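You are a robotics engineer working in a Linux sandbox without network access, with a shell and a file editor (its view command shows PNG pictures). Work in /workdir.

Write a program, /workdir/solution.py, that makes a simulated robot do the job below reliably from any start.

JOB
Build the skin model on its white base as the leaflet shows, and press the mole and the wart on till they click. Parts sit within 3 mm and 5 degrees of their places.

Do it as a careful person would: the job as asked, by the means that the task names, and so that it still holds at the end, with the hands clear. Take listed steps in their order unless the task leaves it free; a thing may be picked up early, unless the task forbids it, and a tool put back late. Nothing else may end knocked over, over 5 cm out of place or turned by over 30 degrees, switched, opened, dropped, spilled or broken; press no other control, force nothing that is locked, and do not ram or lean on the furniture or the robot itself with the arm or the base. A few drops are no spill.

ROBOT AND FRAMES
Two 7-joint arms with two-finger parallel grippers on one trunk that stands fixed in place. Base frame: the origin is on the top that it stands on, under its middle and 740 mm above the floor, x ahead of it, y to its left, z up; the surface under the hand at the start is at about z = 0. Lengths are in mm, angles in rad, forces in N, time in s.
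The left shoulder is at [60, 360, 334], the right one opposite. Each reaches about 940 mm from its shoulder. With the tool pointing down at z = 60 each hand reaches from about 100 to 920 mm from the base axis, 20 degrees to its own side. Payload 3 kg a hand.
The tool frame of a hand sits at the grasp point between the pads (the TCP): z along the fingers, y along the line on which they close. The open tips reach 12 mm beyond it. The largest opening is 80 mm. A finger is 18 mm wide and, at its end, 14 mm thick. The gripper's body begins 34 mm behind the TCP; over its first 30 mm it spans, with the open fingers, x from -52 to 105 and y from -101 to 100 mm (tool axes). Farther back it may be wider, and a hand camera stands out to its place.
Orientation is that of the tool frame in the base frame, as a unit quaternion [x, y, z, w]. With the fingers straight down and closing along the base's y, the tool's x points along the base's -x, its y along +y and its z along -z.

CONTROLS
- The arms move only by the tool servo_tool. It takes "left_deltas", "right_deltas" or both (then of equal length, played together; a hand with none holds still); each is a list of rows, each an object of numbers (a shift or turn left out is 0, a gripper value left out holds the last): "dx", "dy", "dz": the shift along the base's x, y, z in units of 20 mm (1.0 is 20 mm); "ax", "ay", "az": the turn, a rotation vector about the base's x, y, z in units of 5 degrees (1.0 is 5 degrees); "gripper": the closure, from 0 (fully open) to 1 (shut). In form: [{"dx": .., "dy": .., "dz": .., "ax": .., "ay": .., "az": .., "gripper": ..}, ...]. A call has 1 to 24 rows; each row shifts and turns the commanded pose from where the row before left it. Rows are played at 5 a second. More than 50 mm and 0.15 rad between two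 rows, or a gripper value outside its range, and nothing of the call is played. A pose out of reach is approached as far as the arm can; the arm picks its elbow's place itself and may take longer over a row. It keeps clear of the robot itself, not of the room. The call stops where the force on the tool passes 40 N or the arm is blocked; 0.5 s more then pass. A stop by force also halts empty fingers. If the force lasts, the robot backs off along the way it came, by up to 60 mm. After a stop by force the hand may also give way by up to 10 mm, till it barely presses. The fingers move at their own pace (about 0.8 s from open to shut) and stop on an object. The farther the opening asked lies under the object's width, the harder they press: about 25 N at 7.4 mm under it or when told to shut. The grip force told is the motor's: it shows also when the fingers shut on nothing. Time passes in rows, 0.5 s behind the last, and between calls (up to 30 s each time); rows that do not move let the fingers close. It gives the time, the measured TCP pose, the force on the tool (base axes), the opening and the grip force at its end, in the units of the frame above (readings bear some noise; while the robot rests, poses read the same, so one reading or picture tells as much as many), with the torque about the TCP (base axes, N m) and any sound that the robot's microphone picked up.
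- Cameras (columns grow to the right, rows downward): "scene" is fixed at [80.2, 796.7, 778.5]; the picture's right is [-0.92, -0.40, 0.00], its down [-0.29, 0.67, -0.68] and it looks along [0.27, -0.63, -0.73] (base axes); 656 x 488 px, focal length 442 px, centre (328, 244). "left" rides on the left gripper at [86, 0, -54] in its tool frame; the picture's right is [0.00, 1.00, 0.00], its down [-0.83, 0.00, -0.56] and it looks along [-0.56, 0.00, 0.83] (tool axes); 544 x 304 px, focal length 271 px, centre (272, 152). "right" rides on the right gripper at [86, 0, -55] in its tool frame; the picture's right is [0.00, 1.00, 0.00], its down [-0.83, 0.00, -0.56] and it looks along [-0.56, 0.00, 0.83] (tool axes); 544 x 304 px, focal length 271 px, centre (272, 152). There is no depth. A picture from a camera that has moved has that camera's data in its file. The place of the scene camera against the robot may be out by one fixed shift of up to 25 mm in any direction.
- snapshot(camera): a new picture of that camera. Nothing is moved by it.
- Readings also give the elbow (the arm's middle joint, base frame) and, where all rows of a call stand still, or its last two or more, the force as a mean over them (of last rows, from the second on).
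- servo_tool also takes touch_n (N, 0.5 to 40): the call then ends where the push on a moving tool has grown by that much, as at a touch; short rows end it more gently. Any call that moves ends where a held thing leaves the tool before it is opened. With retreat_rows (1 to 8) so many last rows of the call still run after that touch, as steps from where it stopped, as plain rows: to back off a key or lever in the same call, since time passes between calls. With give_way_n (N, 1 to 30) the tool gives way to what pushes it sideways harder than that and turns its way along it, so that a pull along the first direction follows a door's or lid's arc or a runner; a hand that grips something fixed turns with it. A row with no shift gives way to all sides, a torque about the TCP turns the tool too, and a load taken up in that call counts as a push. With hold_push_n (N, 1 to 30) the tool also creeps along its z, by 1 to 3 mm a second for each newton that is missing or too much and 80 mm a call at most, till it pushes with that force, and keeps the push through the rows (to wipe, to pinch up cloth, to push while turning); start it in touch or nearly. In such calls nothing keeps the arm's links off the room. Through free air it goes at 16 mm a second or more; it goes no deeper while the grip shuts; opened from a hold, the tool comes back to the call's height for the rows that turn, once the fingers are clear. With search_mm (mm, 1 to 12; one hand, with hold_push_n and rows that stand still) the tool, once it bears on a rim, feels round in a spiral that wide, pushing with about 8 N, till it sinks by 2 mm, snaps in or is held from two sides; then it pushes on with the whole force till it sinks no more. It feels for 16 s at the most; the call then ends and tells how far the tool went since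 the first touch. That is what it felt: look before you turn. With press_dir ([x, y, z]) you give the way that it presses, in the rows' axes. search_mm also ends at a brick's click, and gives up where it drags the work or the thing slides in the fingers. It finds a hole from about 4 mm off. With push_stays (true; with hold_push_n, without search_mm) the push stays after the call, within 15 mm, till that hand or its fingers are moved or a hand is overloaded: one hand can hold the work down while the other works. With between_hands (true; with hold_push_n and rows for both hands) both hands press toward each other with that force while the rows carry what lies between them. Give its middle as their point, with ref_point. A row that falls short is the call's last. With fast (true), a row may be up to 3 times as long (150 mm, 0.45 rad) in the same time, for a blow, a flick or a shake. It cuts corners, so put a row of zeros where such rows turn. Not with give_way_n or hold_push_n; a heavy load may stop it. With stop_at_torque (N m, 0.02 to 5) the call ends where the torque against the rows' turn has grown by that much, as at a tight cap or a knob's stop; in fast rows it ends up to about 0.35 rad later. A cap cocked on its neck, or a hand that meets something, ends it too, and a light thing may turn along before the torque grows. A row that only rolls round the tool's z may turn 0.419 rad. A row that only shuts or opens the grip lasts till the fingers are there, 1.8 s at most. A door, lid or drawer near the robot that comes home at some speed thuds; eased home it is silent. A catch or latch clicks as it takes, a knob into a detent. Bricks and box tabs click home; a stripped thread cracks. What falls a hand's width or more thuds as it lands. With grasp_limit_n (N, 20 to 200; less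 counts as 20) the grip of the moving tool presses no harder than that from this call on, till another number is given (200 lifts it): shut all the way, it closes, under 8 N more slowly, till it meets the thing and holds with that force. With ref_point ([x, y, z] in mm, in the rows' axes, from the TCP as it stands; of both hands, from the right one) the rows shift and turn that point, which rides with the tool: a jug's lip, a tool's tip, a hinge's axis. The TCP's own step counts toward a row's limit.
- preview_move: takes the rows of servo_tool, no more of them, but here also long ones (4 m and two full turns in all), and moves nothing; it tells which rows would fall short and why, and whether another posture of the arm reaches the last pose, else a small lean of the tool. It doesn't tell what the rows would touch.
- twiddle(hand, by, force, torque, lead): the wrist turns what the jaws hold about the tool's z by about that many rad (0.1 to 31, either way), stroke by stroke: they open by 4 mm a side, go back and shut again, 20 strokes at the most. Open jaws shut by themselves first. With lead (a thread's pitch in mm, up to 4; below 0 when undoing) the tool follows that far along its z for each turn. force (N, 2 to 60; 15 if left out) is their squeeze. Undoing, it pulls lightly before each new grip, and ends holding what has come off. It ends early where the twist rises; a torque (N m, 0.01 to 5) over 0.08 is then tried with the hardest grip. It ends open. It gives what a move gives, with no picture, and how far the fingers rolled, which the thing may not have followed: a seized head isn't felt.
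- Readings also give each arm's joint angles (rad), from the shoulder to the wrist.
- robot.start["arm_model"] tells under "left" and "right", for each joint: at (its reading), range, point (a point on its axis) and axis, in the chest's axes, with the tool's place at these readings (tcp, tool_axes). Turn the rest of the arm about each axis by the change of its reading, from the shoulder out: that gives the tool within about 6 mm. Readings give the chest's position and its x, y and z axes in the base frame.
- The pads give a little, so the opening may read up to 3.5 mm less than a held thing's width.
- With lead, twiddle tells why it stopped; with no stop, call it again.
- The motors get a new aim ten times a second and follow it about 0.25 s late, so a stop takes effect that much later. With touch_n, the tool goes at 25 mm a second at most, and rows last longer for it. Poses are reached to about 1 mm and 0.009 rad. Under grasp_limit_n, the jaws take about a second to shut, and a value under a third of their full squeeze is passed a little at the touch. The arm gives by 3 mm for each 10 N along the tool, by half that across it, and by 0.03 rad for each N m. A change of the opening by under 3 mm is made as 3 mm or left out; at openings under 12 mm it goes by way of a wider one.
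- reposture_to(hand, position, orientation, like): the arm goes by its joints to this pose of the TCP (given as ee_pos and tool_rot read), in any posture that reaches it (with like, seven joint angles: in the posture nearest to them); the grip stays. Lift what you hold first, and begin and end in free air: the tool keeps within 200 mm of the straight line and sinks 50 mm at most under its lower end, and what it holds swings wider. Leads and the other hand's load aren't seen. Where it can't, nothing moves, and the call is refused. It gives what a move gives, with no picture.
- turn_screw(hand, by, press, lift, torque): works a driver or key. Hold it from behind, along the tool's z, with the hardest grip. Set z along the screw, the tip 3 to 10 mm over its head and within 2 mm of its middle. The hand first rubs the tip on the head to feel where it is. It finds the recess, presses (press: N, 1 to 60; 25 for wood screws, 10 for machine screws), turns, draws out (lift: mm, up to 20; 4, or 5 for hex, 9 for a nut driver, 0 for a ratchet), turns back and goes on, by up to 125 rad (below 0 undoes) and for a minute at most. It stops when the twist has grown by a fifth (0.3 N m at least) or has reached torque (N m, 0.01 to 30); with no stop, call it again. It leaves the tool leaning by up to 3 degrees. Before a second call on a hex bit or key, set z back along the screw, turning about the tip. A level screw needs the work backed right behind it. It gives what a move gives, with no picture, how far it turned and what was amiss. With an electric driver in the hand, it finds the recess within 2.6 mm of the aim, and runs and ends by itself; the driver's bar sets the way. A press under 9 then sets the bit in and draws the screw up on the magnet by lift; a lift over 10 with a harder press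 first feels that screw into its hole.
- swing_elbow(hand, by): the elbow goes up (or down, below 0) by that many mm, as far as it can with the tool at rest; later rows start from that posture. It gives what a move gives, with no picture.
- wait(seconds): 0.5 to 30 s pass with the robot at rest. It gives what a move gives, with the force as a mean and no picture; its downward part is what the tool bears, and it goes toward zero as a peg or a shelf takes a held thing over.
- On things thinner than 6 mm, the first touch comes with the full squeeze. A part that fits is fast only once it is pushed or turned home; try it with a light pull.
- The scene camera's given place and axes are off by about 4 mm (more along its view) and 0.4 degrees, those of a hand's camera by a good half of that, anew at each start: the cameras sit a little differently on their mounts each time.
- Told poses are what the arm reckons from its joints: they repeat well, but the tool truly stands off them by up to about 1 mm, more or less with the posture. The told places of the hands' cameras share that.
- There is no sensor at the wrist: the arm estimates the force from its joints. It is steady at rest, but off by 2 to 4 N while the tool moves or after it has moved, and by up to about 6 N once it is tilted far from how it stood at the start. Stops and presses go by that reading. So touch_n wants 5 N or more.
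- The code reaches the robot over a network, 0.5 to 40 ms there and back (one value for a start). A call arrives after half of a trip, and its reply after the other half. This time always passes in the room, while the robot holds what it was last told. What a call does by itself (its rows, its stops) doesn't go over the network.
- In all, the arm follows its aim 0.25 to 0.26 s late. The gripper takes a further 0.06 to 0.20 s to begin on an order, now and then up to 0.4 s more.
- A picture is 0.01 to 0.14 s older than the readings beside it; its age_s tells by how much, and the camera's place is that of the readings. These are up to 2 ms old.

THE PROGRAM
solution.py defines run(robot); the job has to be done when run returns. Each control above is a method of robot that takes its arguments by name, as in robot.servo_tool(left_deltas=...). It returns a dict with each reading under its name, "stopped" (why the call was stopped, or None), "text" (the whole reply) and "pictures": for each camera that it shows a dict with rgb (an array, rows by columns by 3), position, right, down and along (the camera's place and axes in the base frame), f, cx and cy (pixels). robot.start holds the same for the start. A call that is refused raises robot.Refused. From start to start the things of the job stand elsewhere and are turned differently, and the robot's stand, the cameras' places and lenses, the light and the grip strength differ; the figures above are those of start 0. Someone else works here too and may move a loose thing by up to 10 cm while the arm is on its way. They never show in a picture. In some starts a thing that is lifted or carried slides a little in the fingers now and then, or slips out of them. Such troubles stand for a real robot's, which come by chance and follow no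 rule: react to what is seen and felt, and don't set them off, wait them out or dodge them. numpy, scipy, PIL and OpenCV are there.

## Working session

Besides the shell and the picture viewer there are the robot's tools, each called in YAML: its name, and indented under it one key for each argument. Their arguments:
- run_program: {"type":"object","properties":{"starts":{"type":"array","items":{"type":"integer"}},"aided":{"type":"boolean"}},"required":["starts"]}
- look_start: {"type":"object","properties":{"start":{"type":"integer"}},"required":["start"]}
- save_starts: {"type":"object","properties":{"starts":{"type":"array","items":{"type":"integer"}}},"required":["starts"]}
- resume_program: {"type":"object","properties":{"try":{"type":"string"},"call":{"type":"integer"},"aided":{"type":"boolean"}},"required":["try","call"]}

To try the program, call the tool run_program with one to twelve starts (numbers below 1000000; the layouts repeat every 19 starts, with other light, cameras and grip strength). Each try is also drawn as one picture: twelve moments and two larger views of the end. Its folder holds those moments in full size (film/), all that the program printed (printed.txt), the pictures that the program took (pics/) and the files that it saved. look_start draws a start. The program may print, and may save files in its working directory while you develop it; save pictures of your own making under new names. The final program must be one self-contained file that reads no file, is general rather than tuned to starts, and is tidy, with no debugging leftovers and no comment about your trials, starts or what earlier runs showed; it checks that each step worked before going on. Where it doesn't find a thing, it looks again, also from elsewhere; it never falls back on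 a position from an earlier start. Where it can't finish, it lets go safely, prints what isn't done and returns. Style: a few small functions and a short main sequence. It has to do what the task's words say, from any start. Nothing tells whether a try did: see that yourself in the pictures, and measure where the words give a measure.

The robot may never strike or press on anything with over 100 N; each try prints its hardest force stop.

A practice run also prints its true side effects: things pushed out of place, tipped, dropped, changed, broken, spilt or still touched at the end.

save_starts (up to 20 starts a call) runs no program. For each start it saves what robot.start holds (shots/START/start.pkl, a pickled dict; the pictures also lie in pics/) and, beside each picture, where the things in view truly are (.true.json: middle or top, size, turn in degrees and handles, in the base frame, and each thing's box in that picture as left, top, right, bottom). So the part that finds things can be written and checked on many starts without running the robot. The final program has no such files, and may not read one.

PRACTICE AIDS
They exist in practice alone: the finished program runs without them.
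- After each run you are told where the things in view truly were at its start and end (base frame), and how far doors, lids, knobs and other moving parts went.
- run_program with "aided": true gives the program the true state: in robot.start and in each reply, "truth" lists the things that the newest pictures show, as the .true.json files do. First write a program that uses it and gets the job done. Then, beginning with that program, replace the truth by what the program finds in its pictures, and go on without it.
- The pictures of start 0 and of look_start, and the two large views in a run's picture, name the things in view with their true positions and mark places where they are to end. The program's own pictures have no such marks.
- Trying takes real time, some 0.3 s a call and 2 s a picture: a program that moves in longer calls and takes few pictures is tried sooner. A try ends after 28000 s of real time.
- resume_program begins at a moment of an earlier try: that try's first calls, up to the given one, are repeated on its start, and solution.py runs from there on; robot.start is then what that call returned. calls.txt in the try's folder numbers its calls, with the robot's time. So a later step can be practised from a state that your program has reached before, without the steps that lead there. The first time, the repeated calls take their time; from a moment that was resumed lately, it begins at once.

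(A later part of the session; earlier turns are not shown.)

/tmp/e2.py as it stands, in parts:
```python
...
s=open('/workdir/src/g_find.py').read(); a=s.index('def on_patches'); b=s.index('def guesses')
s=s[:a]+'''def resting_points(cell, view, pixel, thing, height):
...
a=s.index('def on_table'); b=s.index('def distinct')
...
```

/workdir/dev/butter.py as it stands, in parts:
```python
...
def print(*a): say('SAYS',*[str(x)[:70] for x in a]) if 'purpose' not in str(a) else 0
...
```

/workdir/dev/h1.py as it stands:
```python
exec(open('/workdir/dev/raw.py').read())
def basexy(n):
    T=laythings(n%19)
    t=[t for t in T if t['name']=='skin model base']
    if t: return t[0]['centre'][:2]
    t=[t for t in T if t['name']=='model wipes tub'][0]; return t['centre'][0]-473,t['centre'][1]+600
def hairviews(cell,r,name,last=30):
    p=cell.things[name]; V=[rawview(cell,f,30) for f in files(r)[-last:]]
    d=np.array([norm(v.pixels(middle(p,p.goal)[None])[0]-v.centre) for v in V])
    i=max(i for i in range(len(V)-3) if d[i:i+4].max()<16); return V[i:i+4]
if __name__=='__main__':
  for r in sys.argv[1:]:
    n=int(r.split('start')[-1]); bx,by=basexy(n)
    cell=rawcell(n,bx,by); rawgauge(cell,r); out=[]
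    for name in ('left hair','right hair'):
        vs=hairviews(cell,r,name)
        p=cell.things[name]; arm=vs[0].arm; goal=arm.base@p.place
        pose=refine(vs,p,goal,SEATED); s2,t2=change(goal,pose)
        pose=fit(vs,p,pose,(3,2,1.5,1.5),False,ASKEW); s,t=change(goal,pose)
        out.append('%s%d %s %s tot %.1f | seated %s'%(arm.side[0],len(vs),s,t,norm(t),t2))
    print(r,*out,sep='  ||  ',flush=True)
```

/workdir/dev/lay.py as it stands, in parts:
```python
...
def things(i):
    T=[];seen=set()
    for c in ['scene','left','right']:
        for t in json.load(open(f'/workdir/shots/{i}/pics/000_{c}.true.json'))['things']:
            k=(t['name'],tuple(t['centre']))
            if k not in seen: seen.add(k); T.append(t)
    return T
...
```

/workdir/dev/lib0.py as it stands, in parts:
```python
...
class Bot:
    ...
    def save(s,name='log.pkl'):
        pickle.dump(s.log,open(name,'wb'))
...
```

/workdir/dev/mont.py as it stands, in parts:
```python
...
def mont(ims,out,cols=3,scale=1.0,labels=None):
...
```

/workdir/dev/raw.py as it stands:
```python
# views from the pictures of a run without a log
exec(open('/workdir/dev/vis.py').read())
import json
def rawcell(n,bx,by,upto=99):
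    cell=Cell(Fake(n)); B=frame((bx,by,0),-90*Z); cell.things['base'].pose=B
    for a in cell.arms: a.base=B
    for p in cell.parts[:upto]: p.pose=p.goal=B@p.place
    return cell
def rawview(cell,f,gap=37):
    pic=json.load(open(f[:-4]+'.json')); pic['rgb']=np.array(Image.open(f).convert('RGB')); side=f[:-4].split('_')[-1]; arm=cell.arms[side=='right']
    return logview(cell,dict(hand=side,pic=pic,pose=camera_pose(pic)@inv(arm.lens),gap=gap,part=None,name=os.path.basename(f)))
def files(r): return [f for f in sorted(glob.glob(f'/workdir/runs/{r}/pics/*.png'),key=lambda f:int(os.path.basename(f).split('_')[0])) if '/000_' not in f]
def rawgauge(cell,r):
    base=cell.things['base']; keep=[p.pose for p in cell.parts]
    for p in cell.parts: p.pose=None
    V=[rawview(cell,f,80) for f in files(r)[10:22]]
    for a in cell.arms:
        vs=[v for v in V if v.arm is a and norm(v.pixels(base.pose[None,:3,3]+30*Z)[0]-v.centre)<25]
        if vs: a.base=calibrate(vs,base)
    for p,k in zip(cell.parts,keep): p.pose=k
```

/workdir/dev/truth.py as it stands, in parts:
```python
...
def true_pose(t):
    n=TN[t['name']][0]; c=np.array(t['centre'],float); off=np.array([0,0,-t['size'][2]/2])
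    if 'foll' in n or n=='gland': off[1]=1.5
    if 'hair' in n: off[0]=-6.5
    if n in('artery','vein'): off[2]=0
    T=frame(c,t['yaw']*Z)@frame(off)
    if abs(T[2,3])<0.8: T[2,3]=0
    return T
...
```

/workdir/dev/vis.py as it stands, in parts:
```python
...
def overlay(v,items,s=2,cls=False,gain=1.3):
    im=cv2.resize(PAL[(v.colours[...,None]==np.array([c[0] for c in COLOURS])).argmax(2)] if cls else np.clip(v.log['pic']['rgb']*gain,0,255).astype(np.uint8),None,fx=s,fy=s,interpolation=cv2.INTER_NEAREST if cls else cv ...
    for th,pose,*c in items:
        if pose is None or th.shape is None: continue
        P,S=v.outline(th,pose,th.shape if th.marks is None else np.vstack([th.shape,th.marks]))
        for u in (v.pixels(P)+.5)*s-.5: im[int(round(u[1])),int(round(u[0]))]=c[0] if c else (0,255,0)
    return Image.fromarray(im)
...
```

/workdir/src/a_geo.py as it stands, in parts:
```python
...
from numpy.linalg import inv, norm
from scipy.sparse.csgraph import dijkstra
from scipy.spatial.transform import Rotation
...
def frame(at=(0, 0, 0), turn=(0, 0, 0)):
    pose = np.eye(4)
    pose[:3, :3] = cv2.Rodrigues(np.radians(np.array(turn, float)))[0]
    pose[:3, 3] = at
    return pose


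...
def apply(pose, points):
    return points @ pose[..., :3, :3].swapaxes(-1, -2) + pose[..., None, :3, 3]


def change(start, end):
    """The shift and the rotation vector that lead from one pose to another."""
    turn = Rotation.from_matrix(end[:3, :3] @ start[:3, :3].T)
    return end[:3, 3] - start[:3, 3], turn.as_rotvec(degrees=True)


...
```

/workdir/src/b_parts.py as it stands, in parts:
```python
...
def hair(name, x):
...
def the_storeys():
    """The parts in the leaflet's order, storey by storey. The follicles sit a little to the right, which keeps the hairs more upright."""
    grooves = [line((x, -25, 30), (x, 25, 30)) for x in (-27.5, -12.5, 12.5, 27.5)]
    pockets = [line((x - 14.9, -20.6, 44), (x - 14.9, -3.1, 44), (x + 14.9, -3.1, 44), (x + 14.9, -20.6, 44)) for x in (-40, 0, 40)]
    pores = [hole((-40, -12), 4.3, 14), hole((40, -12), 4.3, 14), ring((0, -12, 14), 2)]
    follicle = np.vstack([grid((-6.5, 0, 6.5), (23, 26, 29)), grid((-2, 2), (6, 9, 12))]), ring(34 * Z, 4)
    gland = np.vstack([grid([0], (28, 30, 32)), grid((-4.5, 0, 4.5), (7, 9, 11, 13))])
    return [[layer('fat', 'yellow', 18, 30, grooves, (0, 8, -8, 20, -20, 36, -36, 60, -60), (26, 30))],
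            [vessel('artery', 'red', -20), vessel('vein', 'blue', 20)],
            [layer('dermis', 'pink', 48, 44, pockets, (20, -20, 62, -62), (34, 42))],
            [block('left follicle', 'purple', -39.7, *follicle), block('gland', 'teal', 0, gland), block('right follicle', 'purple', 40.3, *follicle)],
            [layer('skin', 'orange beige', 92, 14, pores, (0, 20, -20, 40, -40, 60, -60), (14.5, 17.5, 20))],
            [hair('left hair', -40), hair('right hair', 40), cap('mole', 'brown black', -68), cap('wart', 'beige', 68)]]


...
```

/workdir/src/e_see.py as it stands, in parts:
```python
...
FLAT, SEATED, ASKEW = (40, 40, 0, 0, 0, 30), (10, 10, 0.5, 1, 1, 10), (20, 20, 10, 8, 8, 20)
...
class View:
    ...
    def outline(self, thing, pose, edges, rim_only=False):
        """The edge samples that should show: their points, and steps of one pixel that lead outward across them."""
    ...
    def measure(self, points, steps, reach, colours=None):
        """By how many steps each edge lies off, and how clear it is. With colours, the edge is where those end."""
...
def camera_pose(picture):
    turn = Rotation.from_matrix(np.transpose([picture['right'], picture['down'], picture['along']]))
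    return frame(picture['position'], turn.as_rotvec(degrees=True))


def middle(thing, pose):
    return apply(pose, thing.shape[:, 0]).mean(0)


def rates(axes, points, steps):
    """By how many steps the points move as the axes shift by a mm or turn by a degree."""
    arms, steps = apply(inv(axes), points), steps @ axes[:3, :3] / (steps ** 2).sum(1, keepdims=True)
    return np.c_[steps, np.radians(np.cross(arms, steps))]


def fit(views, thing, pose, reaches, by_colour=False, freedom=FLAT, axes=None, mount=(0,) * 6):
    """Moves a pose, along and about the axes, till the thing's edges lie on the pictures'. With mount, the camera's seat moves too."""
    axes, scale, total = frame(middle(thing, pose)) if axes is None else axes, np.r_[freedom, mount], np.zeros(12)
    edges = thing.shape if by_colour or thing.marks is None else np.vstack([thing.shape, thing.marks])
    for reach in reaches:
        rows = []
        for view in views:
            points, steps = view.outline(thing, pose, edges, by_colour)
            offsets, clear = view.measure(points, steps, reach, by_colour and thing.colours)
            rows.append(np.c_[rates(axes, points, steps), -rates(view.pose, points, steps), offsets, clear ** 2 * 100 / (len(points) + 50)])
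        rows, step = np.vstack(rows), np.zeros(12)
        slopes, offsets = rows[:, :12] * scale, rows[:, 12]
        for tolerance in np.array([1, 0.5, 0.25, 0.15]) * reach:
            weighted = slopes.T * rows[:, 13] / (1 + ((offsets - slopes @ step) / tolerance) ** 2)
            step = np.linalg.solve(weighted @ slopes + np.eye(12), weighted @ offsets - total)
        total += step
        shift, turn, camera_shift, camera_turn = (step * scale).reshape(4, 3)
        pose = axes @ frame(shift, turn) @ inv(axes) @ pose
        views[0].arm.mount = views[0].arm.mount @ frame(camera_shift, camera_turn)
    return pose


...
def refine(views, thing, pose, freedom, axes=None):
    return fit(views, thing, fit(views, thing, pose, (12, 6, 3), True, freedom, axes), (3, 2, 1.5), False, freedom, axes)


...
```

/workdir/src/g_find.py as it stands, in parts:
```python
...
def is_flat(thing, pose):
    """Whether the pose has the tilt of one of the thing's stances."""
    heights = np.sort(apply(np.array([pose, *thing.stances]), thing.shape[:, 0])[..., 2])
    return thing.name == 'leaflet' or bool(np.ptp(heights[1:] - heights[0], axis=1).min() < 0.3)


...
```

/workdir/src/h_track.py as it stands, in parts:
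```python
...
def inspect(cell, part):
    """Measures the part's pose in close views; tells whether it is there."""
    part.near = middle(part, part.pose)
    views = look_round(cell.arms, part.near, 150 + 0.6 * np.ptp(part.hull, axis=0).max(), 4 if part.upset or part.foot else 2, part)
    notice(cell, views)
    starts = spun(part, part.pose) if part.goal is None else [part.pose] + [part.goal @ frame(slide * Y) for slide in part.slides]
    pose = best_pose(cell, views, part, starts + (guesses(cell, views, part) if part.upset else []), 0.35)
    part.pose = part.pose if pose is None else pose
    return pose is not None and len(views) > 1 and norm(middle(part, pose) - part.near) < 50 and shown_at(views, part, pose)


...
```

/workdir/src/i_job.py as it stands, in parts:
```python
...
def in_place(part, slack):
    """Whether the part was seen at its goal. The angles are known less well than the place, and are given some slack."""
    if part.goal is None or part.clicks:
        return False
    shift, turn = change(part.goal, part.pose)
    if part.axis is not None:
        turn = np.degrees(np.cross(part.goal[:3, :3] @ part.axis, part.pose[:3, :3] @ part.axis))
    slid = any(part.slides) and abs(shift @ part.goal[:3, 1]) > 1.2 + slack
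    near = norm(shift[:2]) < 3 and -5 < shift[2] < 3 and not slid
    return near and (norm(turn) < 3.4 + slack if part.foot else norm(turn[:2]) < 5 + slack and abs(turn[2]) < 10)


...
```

```bash
cd /workdir && cat > dev/h2.py <<'E'
# collects hair views (on the rest and on the model) with true yaws
__name__='x'
exec(open('/workdir/dev/h1.py').read())
END={79:(0,0),80:(0,2),81:(-1,-1),82:(4,-2),83:(-1,2),84:(2,-1),85:(4,2),86:(1,-1),87:(-1,-1),75:(None,4),77:(None,3)}
def centred(cell,F,point):
    d=[]
    for f in F:
        p=json.load(open(f[:-4]+'.json')); l=apply(inv(camera_pose(p)),point[None])[0]; d.append(norm(l[:2])+100*(l[2]<150))
    return np.array(d)
out=[]
for r in sys.argv[2:]:
    n=int(r.split('start')[-1]); bx,by=basexy(n)
    cell=rawcell(n,bx,by); rawgauge(cell,r); F=files(r)
    common=dict(run=r,n=n,bxy=(bx,by),mounts=[a.mount for a in cell.arms],bases=[a.base for a in cell.arms])
    for k,name in enumerate(('left hair','right hair')):
        p=cell.things[name]; d=centred(cell,F,middle(p,p.goal)); I=[i for i in range(len(F)-3) if d[i:i+4].max()<8]
        I=[i for i in I if i+1 not in I][-2:]
        for i in I: out.append(dict(common,name=name,where='model',files=F[i:i+4],pose=p.goal,yaw=None if END.get(n,(None,None))[k] is None else END[n][k]-90))
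    T=laythings(n%19); rest=true_pose([t for t in T if t['name']=='model parts rest'][0])
    H=[t for t in T if t['name']=='model hair']
    for k,t in enumerate(H):
        p=cell.things['left hair']; P=true_pose(t); d=centred(cell,F,middle(p,P)); I=[i for i in range(len(F)-3) if d[i:i+4].max()<8]
        if I: out.append(dict(common,name='left hair',where='rest',files=F[I[0]:I[0]+4],after=F[I[0]+4:I[0]+7],pose=P,yaw=t['yaw'],rest=rest,other=true_pose(H[1-k]) if len(H)==2 else None))
pickle.dump(out,open(sys.argv[1],'wb')); print(len(out))
E
R=($(ls runs | grep -E '^03[89]_')); python3 dev/h2.py /tmp/ha.pkl ${R[@]:0:10} & python3 dev/h2.py /tmp/hb.pkl ${R[@]:10}; wait
```

```text
Traceback (most recent call last):
  File "/workdir/dev/h2.py", line 3, in <module>
    exec(open('/workdir/dev/h1.py').read())
    ~~~~^^^^^^^^^^^^^^^^^^^^^^^^^^^^^^^^^^^
  File "<string>", line 1, in <module>
  File "<string>", line 2, in <module>
  File "<string>", line 1, in <module>
  File "<string>", line 3, in <module>
  File "/workdir/src/b_parts.py", line 10, in <module>
    @dataclass(eq=False)
     ~~~~~~~~~^^^^^^^^^^
AttributeError: 'NoneType' object has no attribute '__dict__'. Did you mean: '__dir__'?
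Traceback (most recent call last):
  File "/workdir/dev/h2.py", line 3, in <module>
    exec(open('/workdir/dev/h1.py').read())
    ~~~~^^^^^^^^^^^^^^^^^^^^^^^^^^^^^^^^^^^
  File "<string>", line 1, in <module>
  File "<string>", line 2, in <module>
  File "<string>", line 1, in <module>
  File "<string>", line 3, in <module>
  File "/workdir/src/b_parts.py", line 10, in <module>
    @dataclass(eq=False)
     ~~~~~~~~~^^^^^^^^^^
AttributeError: 'NoneType' object has no attribute '__dict__'. Did you mean: '__dir__'?
```

```bash
cd /workdir && sed -i "s/^__name__='x'//; s#^exec(open('/workdir/dev/h1.py').read())#exec(open('/workdir/dev/h1.py').read().split('if __name__')[0])#" dev/h2.py
R=($(ls runs | grep -E '^03[89]_')); python3 dev/h2.py /tmp/ha.pkl ${R[@]:0:10} & python3 dev/h2.py /tmp/hb.pkl ${R[@]:10}; wait
cat > dev/h3.py <<'E'
exec(open('/workdir/dev/raw.py').read())
D=pickle.load(open('/tmp/ha.pkl','rb'))+pickle.load(open('/tmp/hb.pkl','rb'))
CELLS={}
def setup(e):
    if e['run'] not in CELLS: CELLS[e['run']]=rawcell(e['n'],*e['bxy'])
    cell=CELLS[e['run']]
    for a,m,b in zip(cell.arms,e['mounts'],e['bases']): a.mount=m; a.base=b
    for p in cell.parts: p.pose=p.goal
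    if e['where']=='rest': cell.things['rest'].pose=e['rest']; cell.things['right hair'].pose=e['other']
    if 'V' not in e: e['V']=[rawview(cell,f,30) for f in e['files']]
    return cell,cell.things[e['name']],e['V']
E
cat > /tmp/v.py <<'E'
exec(open('/workdir/dev/h3.py').read())
ims=[]
for e in D:
    if e['n'] in (82,85) and e['name']=='left hair' and e['where']=='model':
        cell,p,V=setup(e); pose=refine(V,p,e['pose'],SEATED); print(e['n'],[os.path.basename(f) for f in e['files']],change(e['pose'],pose))
        for v in V: ims.append(overlay(v,[(p,pose)],4,gain=1.8).crop((4*232,4*72,4*312,4*212)))
W=Image.new('RGB',(320*8,560*2))
for i,im in enumerate(ims[:16]): W.paste(im,(320*(i%8),560*(i//8)))
W.resize((1920,840)).save('/tmp/h.png')
E
python3 /tmp/v.py
```

```text
54
60
82 ['538_right.png', '540_right.png', '542_right.png', '544_right.png'] (array([0.33, 0.84, 0.99]), array([ 1.84, -0.13,  3.08]))
82 ['696_left.png', '698_left.png', '701_left.png', '704_left.png'] (array([0.07, 0.8 , 0.64]), array([1.81, 0.41, 1.57]))
85 ['831_left.png', '833_left.png', '835_left.png', '837_left.png'] (array([-1.37,  0.74,  0.41]), array([ 2.63,  1.45, -0.05]))
85 ['865_left.png', '867_left.png', '869_left.png', '871_left.png'] (array([-2.9 , -0.43,  0.42]), array([ 1.64,  1.52, -1.24]))
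```

View /tmp/h.png

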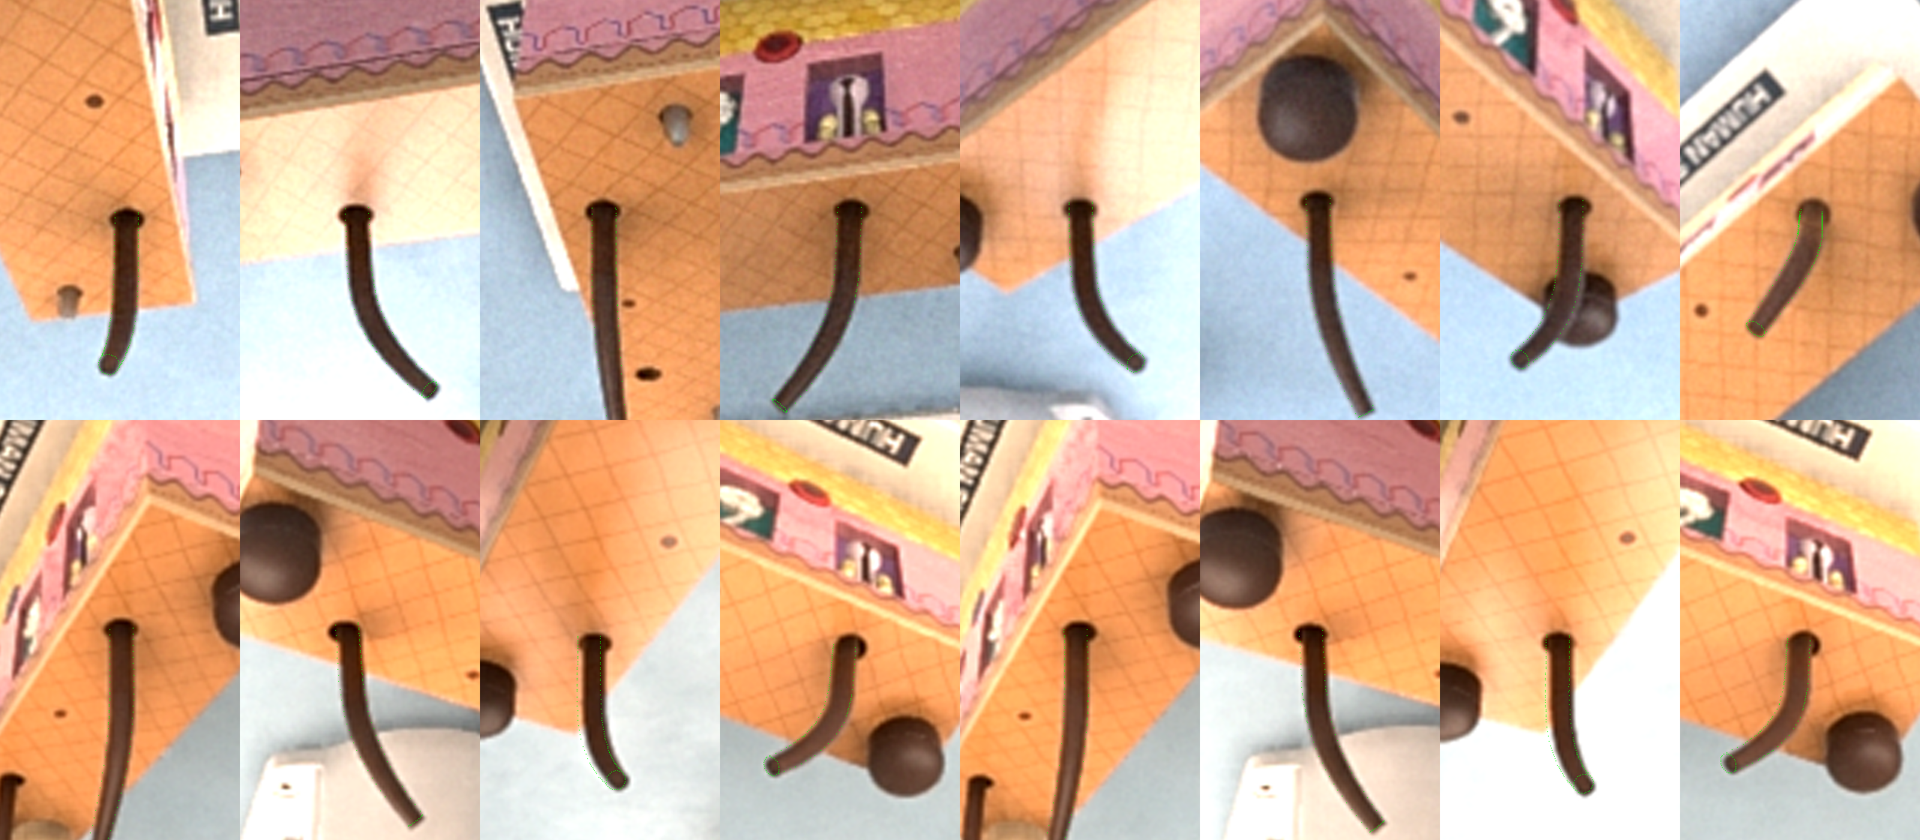

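```bash
cd /workdir && cat > dev/h4.py <<'E'
exec(open('/workdir/dev/h3.py').read())
def fit2(views,thing,pose,reaches,freedom,axes,wob=(0,0,0,.15,.15,.1),thick=0.5,gain=4,edges=None,tols=(1,.5,.25,.15)):
    n=len(views); scale=np.r_[freedom,np.tile(np.r_[wob,thick],n)]; total=np.zeros(len(scale))
    for reach in reaches:
        rows=[]
        for i,view in enumerate(views):
            points,steps=view.outline(thing,pose,thing.shape if edges is None else edges)
            shift=np.c_[-rates(view.pose,points,steps),np.ones(len(points))]
            own=shift@(total*scale)[6+7*i:13+7*i]
            offsets,clear=view.measure(points+steps*own[:,None],steps,reach)
            N=np.zeros((len(points),7*n)); N[:,7*i:7*i+7]=shift
            rows.append(np.c_[rates(axes,points,steps),N,offsets,gain*clear**2*100/(len(points)+50)])
        rows=np.vstack(rows); step=np.zeros(len(scale)); slopes,offsets=rows[:,:-2]*scale,rows[:,-2]
        for tol in np.array(tols)*reach:
            w=slopes.T*rows[:,-1]/(1+((offsets-slopes@step)/tol)**2)
            step=np.linalg.solve(w@slopes+np.eye(len(scale)),w@offsets-total)
        total+=step; s=step*scale; pose=axes@frame(s[:3],s[3:6])@inv(axes)@pose
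    fit2.total=total*scale
    return pose
yaw=lambda T:np.degrees(np.arctan2(T[1,0],T[0,0]))
def start(e,cell,p,V):
    if e['where']=='model': return V[0].arm.base@p.place
    seat=min((e['rest']@s for s in p.seats),key=lambda s:norm(s[:3,3]-e['pose'][:3,3]))
    return frame(seat[:3,3],(e['yaw']+3)*Z)
M={'base':lambda V,p,g,P:P,
 'more':lambda V,p,g,P:fit(V,p,P,(2,1.5,1.5),False,ASKEW),
 'wob':lambda V,p,g,P:fit2(V,p,P,(3,2,1.5),ASKEW,frame(middle(p,P))),
 'wob2':lambda V,p,g,P:fit2(V,p,P,(3,3,3),ASKEW,frame(middle(p,P))),
 'wob nothick':lambda V,p,g,P:fit2(V,p,P,(3,3,3),ASKEW,frame(middle(p,P)),thick=0),
 'thick':lambda V,p,g,P:fit2(V,p,P,(3,3,3),ASKEW,frame(middle(p,P)),wob=(0,)*6),
 'neither':lambda V,p,g,P:fit2(V,p,P,(3,3,3),ASKEW,frame(middle(p,P)),wob=(0,)*6,thick=0),
 'wob tube':lambda V,p,g,P:fit2(V,p,P,(3,3,3),ASKEW,frame(middle(p,P)),edges=p.shape[:-60]),
}
if len(sys.argv)>1: exec(open(sys.argv[1]).read())
R={'rest':[],'model':[]}
for e in D:
    if e['yaw'] is None: continue
    cell,p,V=setup(e); g=start(e,cell,p,V); P=refine(V,p,fit(V,p,g,(10,5,3),True,SEATED),SEATED)
    R[e['where']].append([e['n']]+[(yaw(m(V,p,g,P))-e['yaw']+180)%360-180 for m in M.values()])
print(list(M))
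for k,r in R.items():
    r=np.array(r); print(k,len(r),'mean',r[:,1:].mean(0),'\n  rms',np.sqrt((r[:,1:]**2).mean(0)),'\n  max',np.abs(r[:,1:]).max(0))
    print(r[np.argsort(-np.abs(r[:,1:]).max(1))[:6]])
E
time python3 dev/h4.py
```

```text
['base', 'more', 'wob', 'wob2', 'wob nothick', 'thick', 'neither', 'wob tube']
rest 38 mean [-0.31 -0.03  0.17  0.22  0.33 -0.02  0.02  0.44] 
  rms [1.97 1.66 0.62 0.68 0.77 1.68 1.71 0.89] 
  max [10.2   8.89  1.54  1.87  2.3   9.13  9.31  3.52]
[[ 85.   -10.2   -8.89   1.54   1.47   1.6   -9.13  -9.31   3.52]
 [ 70.    -4.04   0.5   -0.67  -0.98   1.24   0.38   0.87   0.17]
 [ 85.    -3.1   -2.41  -1.17  -1.27  -1.3   -2.05  -1.54   0.02]
 [ 70.     1.83   2.03   1.51   1.87   2.3    2.17   2.39   1.89]
 [ 72.     1.55   1.64   0.85   1.02   1.65   1.44   1.69   1.3 ]
 [ 81.     1.17   1.28   0.9    1.13   1.32   1.54   1.56   1.06]]
model 40 mean [-1.27 -0.67 -0.24 -0.22 -0.18 -0.58 -0.58 -0.34] 
  rms [2.56 2.21 1.32 1.34 1.34 1.87 2.02 1.24] 
  max [6.34 8.8  4.17 4.07 4.02 7.15 7.47 3.92]
[[85.   -4.97 -8.8  -2.62 -2.44 -2.49 -7.15 -7.47 -2.53]
 [75.   -6.34 -3.51 -3.99 -4.05 -3.96 -4.04 -3.78 -3.92]
 [85.   -5.42 -5.   -0.13  0.13  0.18 -1.06 -3.08 -0.03]
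 [84.   -4.96 -3.61 -3.61 -3.58 -3.45 -3.59 -3.59 -3.41]
 [85.   -4.64 -2.79 -0.05  0.25  0.11 -2.37 -2.89  0.14]
 [86.   -4.51 -1.01 -1.07 -0.93 -0.76 -1.33 -0.92 -1.54]]
real	0m59.097s
user	0m56.595s
sys	0m4.192s
```

```bash
cd /workdir && cat > /tmp/v.py <<'E'
exec(open('/workdir/dev/h4.py').read().split("if len(sys.argv)>1")[0])
for e in D:
    if e['where']!='model': continue
    cell,p,V=setup(e); g=start(e,cell,p,V); P=refine(V,p,fit(V,p,g,(10,5,3),True,SEATED),SEATED)
    Q=fit2(V,p,P,(3,2,1.5),ASKEW,frame(middle(p,P))); T=fit2.total[6:].reshape(-1,7)
    print(e['n'],e['name'][0],os.path.basename(e['files'][0]).ljust(14),'true',None if e['yaw'] is None else e['yaw']+90,'old',change(g,P)[1].round(1),'new',change(g,Q)[1].round(1),change(g,Q)[0].round(1),'wob',np.abs(T[:,3:6]).max().round(2),'thick',T[:,6].mean().round(2))
E
python3 /tmp/v.py
```

```text
69 l 591_right.png  true None old [ 0.9  0.9 -0.2] new [1.  0.2 1.2] [-0.1 -0.3  1.1] wob 0.09 thick -0.02
69 l 736_right.png  true None old [ 1.1  0.8 -0.1] new [1.1 0.3 1. ] [ 0.1 -0.2  1. ] wob 0.13 thick -0.02
69 r 640_right.png  true None old [ 0.9 -0.2 -1.4] new [ 0.9 -0.4 -1.8] [ 0.1 -0.8  1.1] wob 0.11 thick -0.03
69 r 744_right.png  true None old [ 1.  -1.5  0.9] new [ 1.  -0.5 -1.9] [ 0.3 -0.6  1. ] wob 0.06 thick -0.03
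70 l 474_right.png  true None old [ 0.9  0.4 -0.7] new [ 0.8 -0.1  0. ] [ 0.4 -0.3  1. ] wob 0.07 thick -0.08
70 l 626_left.png   true None old [ 1.1  0.4 -1.8] new [ 1.   0.  -0.6] [ 0.  -0.2  0.9] wob 0.11 thick 0.07
70 r 635_left.png   true None old [0.4 0.2 4. ] new [0.5 0.1 4.3] [-0.1 -1.3  1.1] wob 0.07 thick 0.08
70 r 669_left.png   true None old [0.8 0.4 0.3] new [0.7 0.2 0.8] [ 0.5 -1.6  1.5] wob 0.28 thick 0.07
71 l 667_right.png  true None old [ 2.6  0.1 -0.6] new [ 2.6  0.5 -1.6] [-0.1  0.8  1.4] wob 0.03 thick 0.16
71 l 699_right.png  true None old [3.4 0.1 1.5] new [3.2 0.4 1. ] [0.1 1.3 1.1] wob 0.07 thick 0.15
71 r 577_left.png   true None old [ 2.6 -0.2  0.5] new [ 2.6 -0.   0.2] [0.5 0.4 1.1] wob 0.12 thick -0.09
71 r 711_left.png   true None old [ 2.7  0.3 -0.7] new [ 2.7  0.1 -0.1] [0.4 0.8 1. ] wob 0.07 thick -0.1
72 l 477_right.png  true None old [ 2.1  0.4 -1.8] new [ 2.  -0.2  0.1] [-0.6  1.   1. ] wob 0.05 thick -0.07
72 l 633_right.png  true None old [ 1.6 -1.4  3.1] new [ 1.8 -0.1 -0.5] [-0.8  0.6  0.9] wob 0.07 thick -0.08
72 r 530_right.png  true None old [ 1.6  0.3 -0.9] new [ 1.7  0.3 -1.6] [0.  0.3 0.8] wob 0.07 thick -0.1
72 r 643_right.png  true None old [ 1.6  0.5 -2.2] new [ 1.6  0.2 -1.3] [-0.2  0.3  0.9] wob 0.08 thick -0.1
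73 l 1054_right.png true None old [ 0.5  0.6 -1.6] new [ 0.6 -0.3  0.7] [ 0.4 -0.   0.5] wob 0.17 thick 0.24
73 l 1199_right.png true None old [ 0.4  0.6 -1.8] new [ 0.7  0.2 -0.9] [0.8 0.3 0.6] wob 0.05 thick -0.1
73 r 1105_right.png true None old [ 1.2  0.4 -1.1] new [ 1.2  0.1 -0.1] [-0.3  0.5  0.7] wob 0.04 thick -0.05
73 r 1213_right.png true None old [ 0.8 -0.3 -0.1] new [ 1.1  0.2 -0.9] [-0.1  0.3  0.7] wob 0.12 thick -0.09
74 l 555_right.png  true None old [ 1.   0.3 -2.3] new [ 1.1 -0.1 -0.9] [ 0.4 -0.9  1.3] wob 0.06 thick 0.02
74 l 722_right.png  true None old [ 0.8 -0.1 -1.3] new [ 0.3 -0.1 -0.6] [ 0.4 -0.5  1.1] wob 0.09 thick 0.0
74 r 612_right.png  true None old [ 2.8  0.  -2.1] new [ 2.9 -0.3 -1.1] [0.  1.2 1.2] wob 0.03 thick -0.01
74 r 733_right.png  true None old [ 2.8  0.4 -2.9] new [ 3.  -0.1 -1.4] [-0.3  1.3  1.2] wob 0.06 thick 0.0
75 l 519_right.png  true None old [ 1.4 -0.4  0.2] new [ 1.4 -0.4  0.2] [-0.   0.1  1.2] wob 0.03 thick 0.08
75 l 673_right.png  true None old [ 1.4 -0.4  0. ] new [ 1.4 -0.6  0.7] [0.1 0.3 1.3] wob 0.07 thick 0.07
75 r 684_right.png  true 4 old [ 1.1  0.9 -2.6] new [ 1.2  0.1 -0.3] [ 0.2 -0.1  1.1] wob 0.04 thick 0.07
75 r 719_right.png  true 4 old [2.5 1.2 2.2] new [2.8 0.8 3.4] [-0.2  0.8  1.6] wob 0.12 thick 0.06
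76 l 540_right.png  true None old [ 1.6 -0.3  2.7] new [2.  0.2 1.6] [0.4 0.8 1.1] wob 0.11 thick 0.05
76 l 686_right.png  true None old [2.  0.3 2.4] new [2.  0.1 2. ] [0.3 0.6 0.8] wob 0.08 thick 0.05
76 r 593_right.png  true None old [ 1.1  0.5 -0. ] new [1.1 0.2 0.3] [-0.  -0.1  0.9] wob 0.07 thick 0.06
76 r 694_right.png  true None old [ 1.1  0.6 -1.2] new [ 1.2  0.2 -0.1] [-0.3  0.1  1. ] wob 0.07 thick 0.07
77 l 545_right.png  true None old [1.3 0.7 0. ] new [1.2 0.2 1.6] [-0.5  0.   0.9] wob 0.07 thick 0.15
77 l 712_right.png  true None old [ 1.6 -0.1  1.9] new [ 1.4 -0.1  2.1] [-0.   0.4  0.8] wob 0.06 thick 0.15
77 r 605_right.png  true 3 old [ 1.7  1.6 -1.5] new [1.6 0.3 2. ] [ 0.6 -0.2  0.8] wob 0.09 thick 0.15
77 r 721_right.png  true 3 old [ 1.9  1.2 -0.7] new [1.8 0.3 1.4] [ 0.7 -0.1  0.9] wob 0.05 thick 0.12
78 l 485_right.png  true None old [2.4 0.1 2.2] new [2.5 0.2 1.5] [-0.5  1.2  0.8] wob 0.07 thick 0.15
78 l 636_right.png  true None old [ 2.4  0.8 -0.3] new [ 2.5  0.8 -0.2] [-0.8  1.5  0.8] wob 0.06 thick 0.13
78 r 540_right.png  true None old [ 2.7  0.3 -1.2] new [ 2.6  0.2 -1. ] [0.2 1.8 1.1] wob 0.06 thick 0.16
78 r 645_right.png  true None old [ 2.5  0.6 -2.3] new [ 2.7  0.2 -1.1] [0.3 1.5 1.3] wob 0.09 thick 0.17
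79 l 466_right.png  true 0 old [ 2.8  0.2 -2.1] new [ 3.  -0.3 -0.4] [0.2 1.4 1.2] wob 0.07 thick 0.07
79 l 620_right.png  true 0 old [ 3.   0.4 -1.8] new [ 3.  -0.2 -0.4] [0.1 1.3 1.1] wob 0.06 thick 0.08
79 r 665_left.png   true 0 old [0.4 0.3 3.9] new [0.3 0.2 4.3] [ 0.5 -0.6  1. ] wob 0.04 thick -0.07
79 r 697_left.png   true 0 old [0.1 0.2 0. ] new [-0.  -0.   0.4] [ 0.6 -0.9  1. ] wob 0.08 thick -0.1
80 l 469_right.png  true 0 old [ 1.5 -0.1  0.8] new [ 1.6  0.1 -0. ] [0.2 0.4 1.5] wob 0.07 thick -0.02
80 l 617_left.png   true 0 old [ 2.2  0.8 -2.4] new [ 1.9 -0.1  0. ] [0.9 0.3 1.1] wob 0.06 thick 0.03
80 r 516_left.png   true 2 old [2.8 0.  1.9] new [2.8 0.1 1.9] [0.2 1.  0.9] wob 0.07 thick 0.03
80 r 628_left.png   true 2 old [2.7 0.1 1.6] new [ 2.8 -0.1  2.4] [0.5 0.8 0.9] wob 0.03 thick 0.04
81 l 471_right.png  true -1 old [ 3.  -0.  -0.4] new [3.1 0.1 0.1] [0.1 0.8 0.9] wob 0.1 thick -0.09
81 l 606_left.png   true -1 old [ 3.1 -0.3 -0.7] new [ 3.1  0.1 -1.1] [-0.1  0.9  1.1] wob 0.16 thick 0.04
81 r 517_left.png   true -1 old [ 2.2 -0.1 -0.6] new [ 2.2 -0.1 -0.7] [-0.8  0.1  1.3] wob 0.09 thick 0.01
81 r 617_left.png   true -1 old [ 2.4 -0.2 -1.1] new [ 2.3 -0.1 -0.9] [-0.7  0.3  1.2] wob 0.12 thick 0.01
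82 l 538_right.png  true 4 old [ 1.9 -0.   2.6] new [ 2.3 -0.3  3.4] [0.3 1.2 1.1] wob 0.08 thick -0.01
82 l 696_left.png   true 4 old [1.8 0.4 1.9] new [ 2.3 -0.1  3.1] [-0.1  1.2  0.8] wob 0.07 thick -0.08
82 r 593_right.png  true -2 old [ 0.6  0.1 -1.4] new [ 0.9  0.3 -1.9] [ 0.  -0.1  1.2] wob 0.1 thick 0.01
82 r 706_left.png   true -2 old [ 0.8  0.3 -2.4] new [ 0.9  0.1 -1.7] [ 0.6 -0.4  1. ] wob 0.08 thick -0.09
83 l 508_left.png   true -1 old [ 1.8  0.2 -0.9] new [ 1.9  0.  -0.5] [0.1 0.3 1.3] wob 0.05 thick 0.02
83 l 657_left.png   true -1 old [ 2.   0.3 -1.2] new [ 2.   0.  -0.4] [0.1 0.3 1. ] wob 0.07 thick 0.02
83 r 557_left.png   true 2 old [ 3.3 -0.2 -0.4] new [ 3.5 -0.8  1.4] [0.1 1.4 1.3] wob 0.07 thick 0.0
83 r 665_left.png   true 2 old [ 3.4 -0.8  1.1] new [ 3.4 -1.   2.1] [0.2 1.1 1.2] wob 0.07 thick -0.01
84 l 743_right.png  true 2 old [ 3.4  0.2 -3.1] new [ 3.3 -0.4 -1.8] [0.7 1.2 1. ] wob 0.04 thick 0.0
84 l 777_right.png  true 2 old [0.6 0.2 2.3] new [ 0.7 -0.1  2.7] [0.2 0.6 1.1] wob 0.05 thick -0.03
84 r 566_left.png   true -1 old [-0.1 -0.3  1.1] new [-0.2  0.2 -0.6] [-0.3 -1.3  1.2] wob 0.09 thick -0.06
84 r 788_left.png   true -1 old [-0.3 -0.3  0.5] new [-0.3 -0.  -0.5] [-0.5 -1.2  1.3] wob 0.12 thick -0.07
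85 l 831_left.png   true 4 old [ 3.1  1.7 -0.7] new [2.3 1.6 1.6] [-0.9 -0.1  0.5] wob 0.22 thick -0.01
85 l 865_left.png   true 4 old [ 1.8  1.7 -1.2] new [1.3 0.2 4.1] [-0.7 -1.1  0.5] wob 0.17 thick -0.04
85 r 730_left.png   true 2 old [ 3.5  0.4 -0.5] new [ 2.3 -0.1  2.6] [-1.2  0.4  0.5] wob 0.23 thick -0.01
85 r 873_left.png   true 2 old [ 2.6  0.2 -2.4] new [2.4 0.  2.2] [-1.1  0.   0.3] wob 0.26 thick 0.01
86 l 493_right.png  true 1 old [ 0.9  0.3 -1. ] new [ 1.1  0.2 -0.2] [-0.3 -0.   1.4] wob 0.06 thick 0.07
86 l 646_left.png   true 1 old [ 1.1  1.5 -3.2] new [1.2 0.2 0.3] [-0.1  0.   1.2] wob 0.05 thick 0.14
86 r 543_left.png   true -1 old [ 0.3 -0.4  0.7] new [ 0.4  0.  -0.4] [ 0.7 -0.8  1.1] wob 0.08 thick 0.12
86 r 655_left.png   true -1 old [ 0.6  0.5 -2.1] new [ 0.5  0.2 -0.9] [ 0.7 -0.6  1.3] wob 0.08 thick 0.14
87 l 687_right.png  true -1 old [ 0.6  0.6 -2.5] new [ 0.6  0.2 -1.4] [-0.  -0.6  1. ] wob 0.07 thick 0.02
87 l 849_right.png  true -1 old [ 0.3  0.3 -0.5] new [ 0.3  0.8 -3. ] [-0.7 -1.   0.9] wob 0.12 thick 0.0
87 r 732_right.png  true -1 old [ 0.4  0.5 -1.8] new [ 0.4  0.1 -1. ] [0.6 0.1 1.1] wob 0.08 thick -0.01
87 r 860_right.png  true -1 old [ 0.3  0.8 -2.1] new [ 0.4  0.2 -1. ] [ 0.6 -0.1  1.2] wob 0.08 thick -0.03
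```

```bash
cd /workdir && python3 - <<'E'
import re
def sub(f,a,b):
    s=open(f).read(); assert s.count(a)==1,(f,a,s.count(a)); open(f,'w').write(s.replace(a,b))
sub('src/a_geo.py',"from scipy.sparse.csgraph","from scipy.linalg import block_diag\nfrom scipy.sparse.csgraph")
sub('src/e_see.py','''axes=None, mount=(0,) * 6):
    """Moves a pose, along and about the axes, till the thing's edges lie on the pictures'. With mount, the camera's seat moves too."""
''','''axes=None, mount=(0,) * 6, wobble=0):
    """Moves a pose, along and about the axes, till the thing's edges lie on the pictures'.

    With mount, the camera's seat moves too. With wobble, each picture may be turned and blurred a little on its own.
    """
''')
sub('src/e_see.py','''        rows, step = np.vstack(rows), np.zeros(12)
        slopes, offsets = rows[:, :12] * scale, rows[:, 12]
''','''        own, rows = block_diag(*[np.c_[row[:, 9:12], np.ones(len(row))] for row in rows if wobble]), np.vstack(rows)
        slopes, offsets = np.c_[rows[:, :12] * scale, wobble * own.reshape(len(rows), own.shape[1])], rows[:, 12]
        step, so_far = np.zeros(slopes.shape[1]), np.r_[total, np.zeros(own.shape[1])]
''')
sub('src/e_see.py','''            step = np.linalg.solve(weighted @ slopes + np.eye(12), weighted @ offsets - total)
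        total += step
        shift, turn, camera_shift, camera_turn = (step * scale).reshape(4, 3)
''','''            step = np.linalg.solve(weighted @ slopes + np.eye(len(step)), weighted @ offsets - so_far)
        total += step[:12]
        shift, turn, camera_shift, camera_turn = (step[:12] * scale).reshape(4, 3)
''')
E
python3 -c "
import scipy; print(scipy.__version__)
from scipy.linalg import block_diag; import numpy as np
print(block_diag().shape, block_diag(np.zeros((0,4)),np.ones((2,4))).shape, block_diag(np.zeros((0,4))).shape)"
cat > /tmp/m.py <<'E'
D=[e for i,e in enumerate(D) if e['where']=='rest' or not (e['n'],e['name'][0]) in ((75,'r'),(79,'r'),(84,'l'),(85,'l')) or D[i+1]['name']!=e['name'] or D[i+1]['where']=='rest']
M={'base':M['base'],'fit2':M['wob']}
for nm,rs,fr,w in [('33 .3',(3,3),ASKEW,.3),('32 .3',(3,2),ASKEW,.3),('322 .3',(3,2,2),ASKEW,.3),('32 .15',(3,2),ASKEW,.15),('32 .6',(3,2),ASKEW,.6),('32 tight',(3,2),(3,3,2,4,4,20),.3)]:
    M[nm]=lambda V,p,g,P,rs=rs,fr=fr,w=w:fit(V,p,P,rs,freedom=fr,wobble=w)
E
python3 dev/h4.py /tmp/m.py
```

```text
1.16.1
(1, 0) (2, 8) (0, 4)
['base', 'fit2', '33 .3', '32 .3', '322 .3', '32 .15', '32 .6', '32 tight']
rest 38 mean [-0.31  0.17  0.29  0.26  0.27  0.27  0.27  0.26] 
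  rms [1.97 0.62 0.68 0.62 0.65 0.64 0.61 0.62] 
  max [10.2   1.54  2.01  1.74  1.73  1.81  1.79  1.75]
[[ 85.   -10.2    1.54   1.52   1.27   1.47   0.88   1.23   1.23]
 [ 70.    -4.04  -0.67   0.66   0.74   1.14   0.84   0.59   0.64]
 [ 85.    -3.1   -1.17  -1.07  -1.06  -1.14  -1.    -1.    -1.08]
 [ 70.     1.83   1.51   2.01   1.74   1.73   1.81   1.79   1.75]
 [ 72.     1.55   0.85   1.12   1.1    1.04   1.27   1.03   1.11]
 [ 76.    -1.39   0.98   1.14   0.92   0.96   1.14   0.67   1.06]]
model 36 mean [-1.06 -0.09 -0.12 -0.13 -0.09 -0.1  -0.13 -0.14] 
  rms [2.1  0.68 0.77 0.72 0.71 0.73 0.68 0.72] 
  max [5.42 1.82 2.17 1.83 1.68 1.79 1.65 1.73]
[[85.   -5.42 -0.13 -0.18 -0.28 -0.04 -0.16 -0.23 -0.38]
 [85.   -4.64 -0.05  0.14 -0.25 -0.22 -0.39 -0.16 -0.28]
 [86.   -4.51 -1.07 -0.88 -0.93 -0.98 -0.72 -1.14 -1.05]
 [77.   -4.26 -0.73 -1.14 -1.01 -0.93 -1.06 -1.02 -1.02]
 [77.   -3.48 -1.38 -1.36 -1.35 -1.31 -1.23 -1.4  -1.43]
 [85.   -2.75  0.36  0.38  0.25  0.19  0.04  0.38  0.17]]
```

```bash
cd /workdir && python3 - <<'E'
def sub(f,a,b):
    s=open(f).read(); assert s.count(a)==1,(f,a,s.count(a)); open(f,'w').write(s.replace(a,b))
sub('src/e_see.py','''        own, rows = block_diag(*[np.c_[row[:, 9:12], np.ones(len(row))] for row in rows if wobble]), np.vstack(rows)
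        slopes, offsets = np.c_[rows[:, :12] * scale, wobble * own.reshape(len(rows), own.shape[1])], rows[:, 12]
        step, so_far = np.zeros(slopes.shape[1]), np.r_[total, np.zeros(own.shape[1])]
''','''        by_view = [wobble * block_diag(*[np.c_[row[:, 9:12], np.ones(len(row))] for row in rows])] if wobble else []
        rows = np.vstack(rows)
        slopes, offsets = np.hstack([rows[:, :12] * scale, *by_view]), rows[:, 12]
        step, so_far = np.zeros(slopes.shape[1]), np.pad(total, (0, slopes.shape[1] - 12))
''')
sub('src/h_track.py','''    part.pose = part.pose if pose is None else pose
    return pose is not None and len(views) > 1''','''    if pose is not None and part.foot and not is_flat(part, pose):  # only its slight bend tells how a hair is turned
        pose = fit(views, part, pose, (3, 2, 2), freedom=(3, 3, 2, 4, 4, 20), wobble=0.4)
    part.pose = part.pose if pose is None else pose
    return pose is not None and len(views) > 1''')
sub('src/b_parts.py',"hair('left hair', -40), hair('right hair', 40)","hair('left hair', -39.4), hair('right hair', 40.6)")
sub('src/b_parts.py',"The follicles sit a little to the right, which keeps the hairs more upright.","Follicles and hairs go a little to the right, which keeps the hairs more upright.")
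E
cat > /tmp/v.py <<'E'
exec(open('/workdir/dev/h4.py').read().split("if len(sys.argv)>1")[0])
R=[]
for e in D:
    if e['where']!='rest': continue
    cell,p,V=setup(e); g=start(e,cell,p,V); P=refine(V,p,fit(V,p,g,(10,5,3),True,SEATED),SEATED)
    Q=fit(V,p,P,(3,2,2),freedom=(3,3,2,4,4,20),wobble=.4); row=[e['n'],yaw(P)-e['yaw'],yaw(Q)-e['yaw']]
    for f in e['after'][:2]:
        Q=fit([rawview(cell,f,25)],p,Q,(6,3,2),freedom=(1,1,0,0,0,1)); row.append(yaw(Q)-e['yaw'])
    R.append(row)
R=np.array(R); print(R[:,1:].mean(0),np.sqrt((R[:,1:]**2).mean(0)),np.abs(R[:,1:]).max(0)); print(R[np.isin(R[:,0],(70,75,77,79,80,82,83,84,85))])
E
python3 /tmp/v.py
```

```text
[-0.31  0.26  0.17  0.1 ] [1.97 0.63 0.58 0.55] [10.2   1.72  1.48  1.27]
[[ 70.    -4.04   0.92   0.92   0.9 ]
 [ 70.     1.83   1.72   1.48   1.22]
 [ 75.     0.03  -0.09  -0.15  -0.31]
 [ 75.    -0.02  -0.12  -0.19  -0.37]
 [ 77.     0.38   0.4    0.22   0.35]
 [ 77.     1.32   0.36   0.23   0.35]
 [ 79.    -0.62  -0.15  -0.16  -0.07]
 [ 79.    -0.3   -0.3   -0.65  -0.84]
 [ 80.    -0.05  -0.06  -0.31  -0.49]
 [ 80.    -0.61  -0.53  -0.66  -0.79]
 [ 82.    -0.1   -0.01   0.07   0.13]
 [ 82.    -0.24  -0.06  -0.02   0.13]
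 [ 83.     0.42   0.42   0.46   0.37]
 [ 83.     0.11   0.6    0.58   0.53]
 [ 84.    -0.04  -0.11  -0.14  -0.27]
 [ 84.     0.61   0.66   0.42   0.13]
 [ 85.   -10.2    1.5    1.22   1.27]
 [ 85.    -3.1   -1.11  -1.15  -1.26]]
```

```bash
cd /workdir && cat runs/039_start87/printed.txt runs/038_start73/printed.txt; head -3 runs/039_start87/calls.txt; cat dev/mont.py; grep -n "" runs/039_start87/calls.txt | awk '{print $NF}' | sort | uniq -c
```

```text
Once more, as the right arm stopped: stopped in row 4 (right hand): the held thing left the tool; the commanded pose is now the measured one.
Once more, as the right arm stopped: stopped (right hand): the held thing left the tool; the commanded pose is now the measured one.
Once more, as the left arm falls short.
Once more, as the fingers missed the artery.
1 3.1 s servo_tool
2 4.0 s servo_tool
3 5.9 s reposture_to
import sys,pickle
from PIL import Image,ImageDraw
def mont(ims,out,cols=3,scale=1.0,labels=None):
    w,h=[int(x*scale) for x in ims[0].size]
    W=Image.new('RGB',(w*cols,h*((len(ims)+cols-1)//cols)))
    for i,im in enumerate(ims):
        im=im.resize((w,h),Image.LANCZOS)
        if labels: ImageDraw.Draw(im).text((3,3),str(labels[i]),fill=(255,255,0))
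        W.paste(im,((i%cols)*w,(i//cols)*h))
    W.save(out)
    289 reposture_to
    318 servo_tool
    204 snapshot
```

```bash
cd /workdir && sed -i 's/norm(turn) < 3.4 + slack if part.foot/norm(turn) < 3.2 + slack if part.foot/' src/i_job.py && cat > /tmp/v.py <<'E'
exec(open('/workdir/dev/raw.py').read())
F=files('038_start73'); print(len(F))
S=F[30:150:3]
mont([Image.open(f).convert('RGB').point(lambda v:min(255,int(v*1.4))) for f in S],'/tmp/h.png',8,0.45,[os.path.basename(f)[:-4] for f in S])
E
python3 /tmp/v.py
```

```text
275
```

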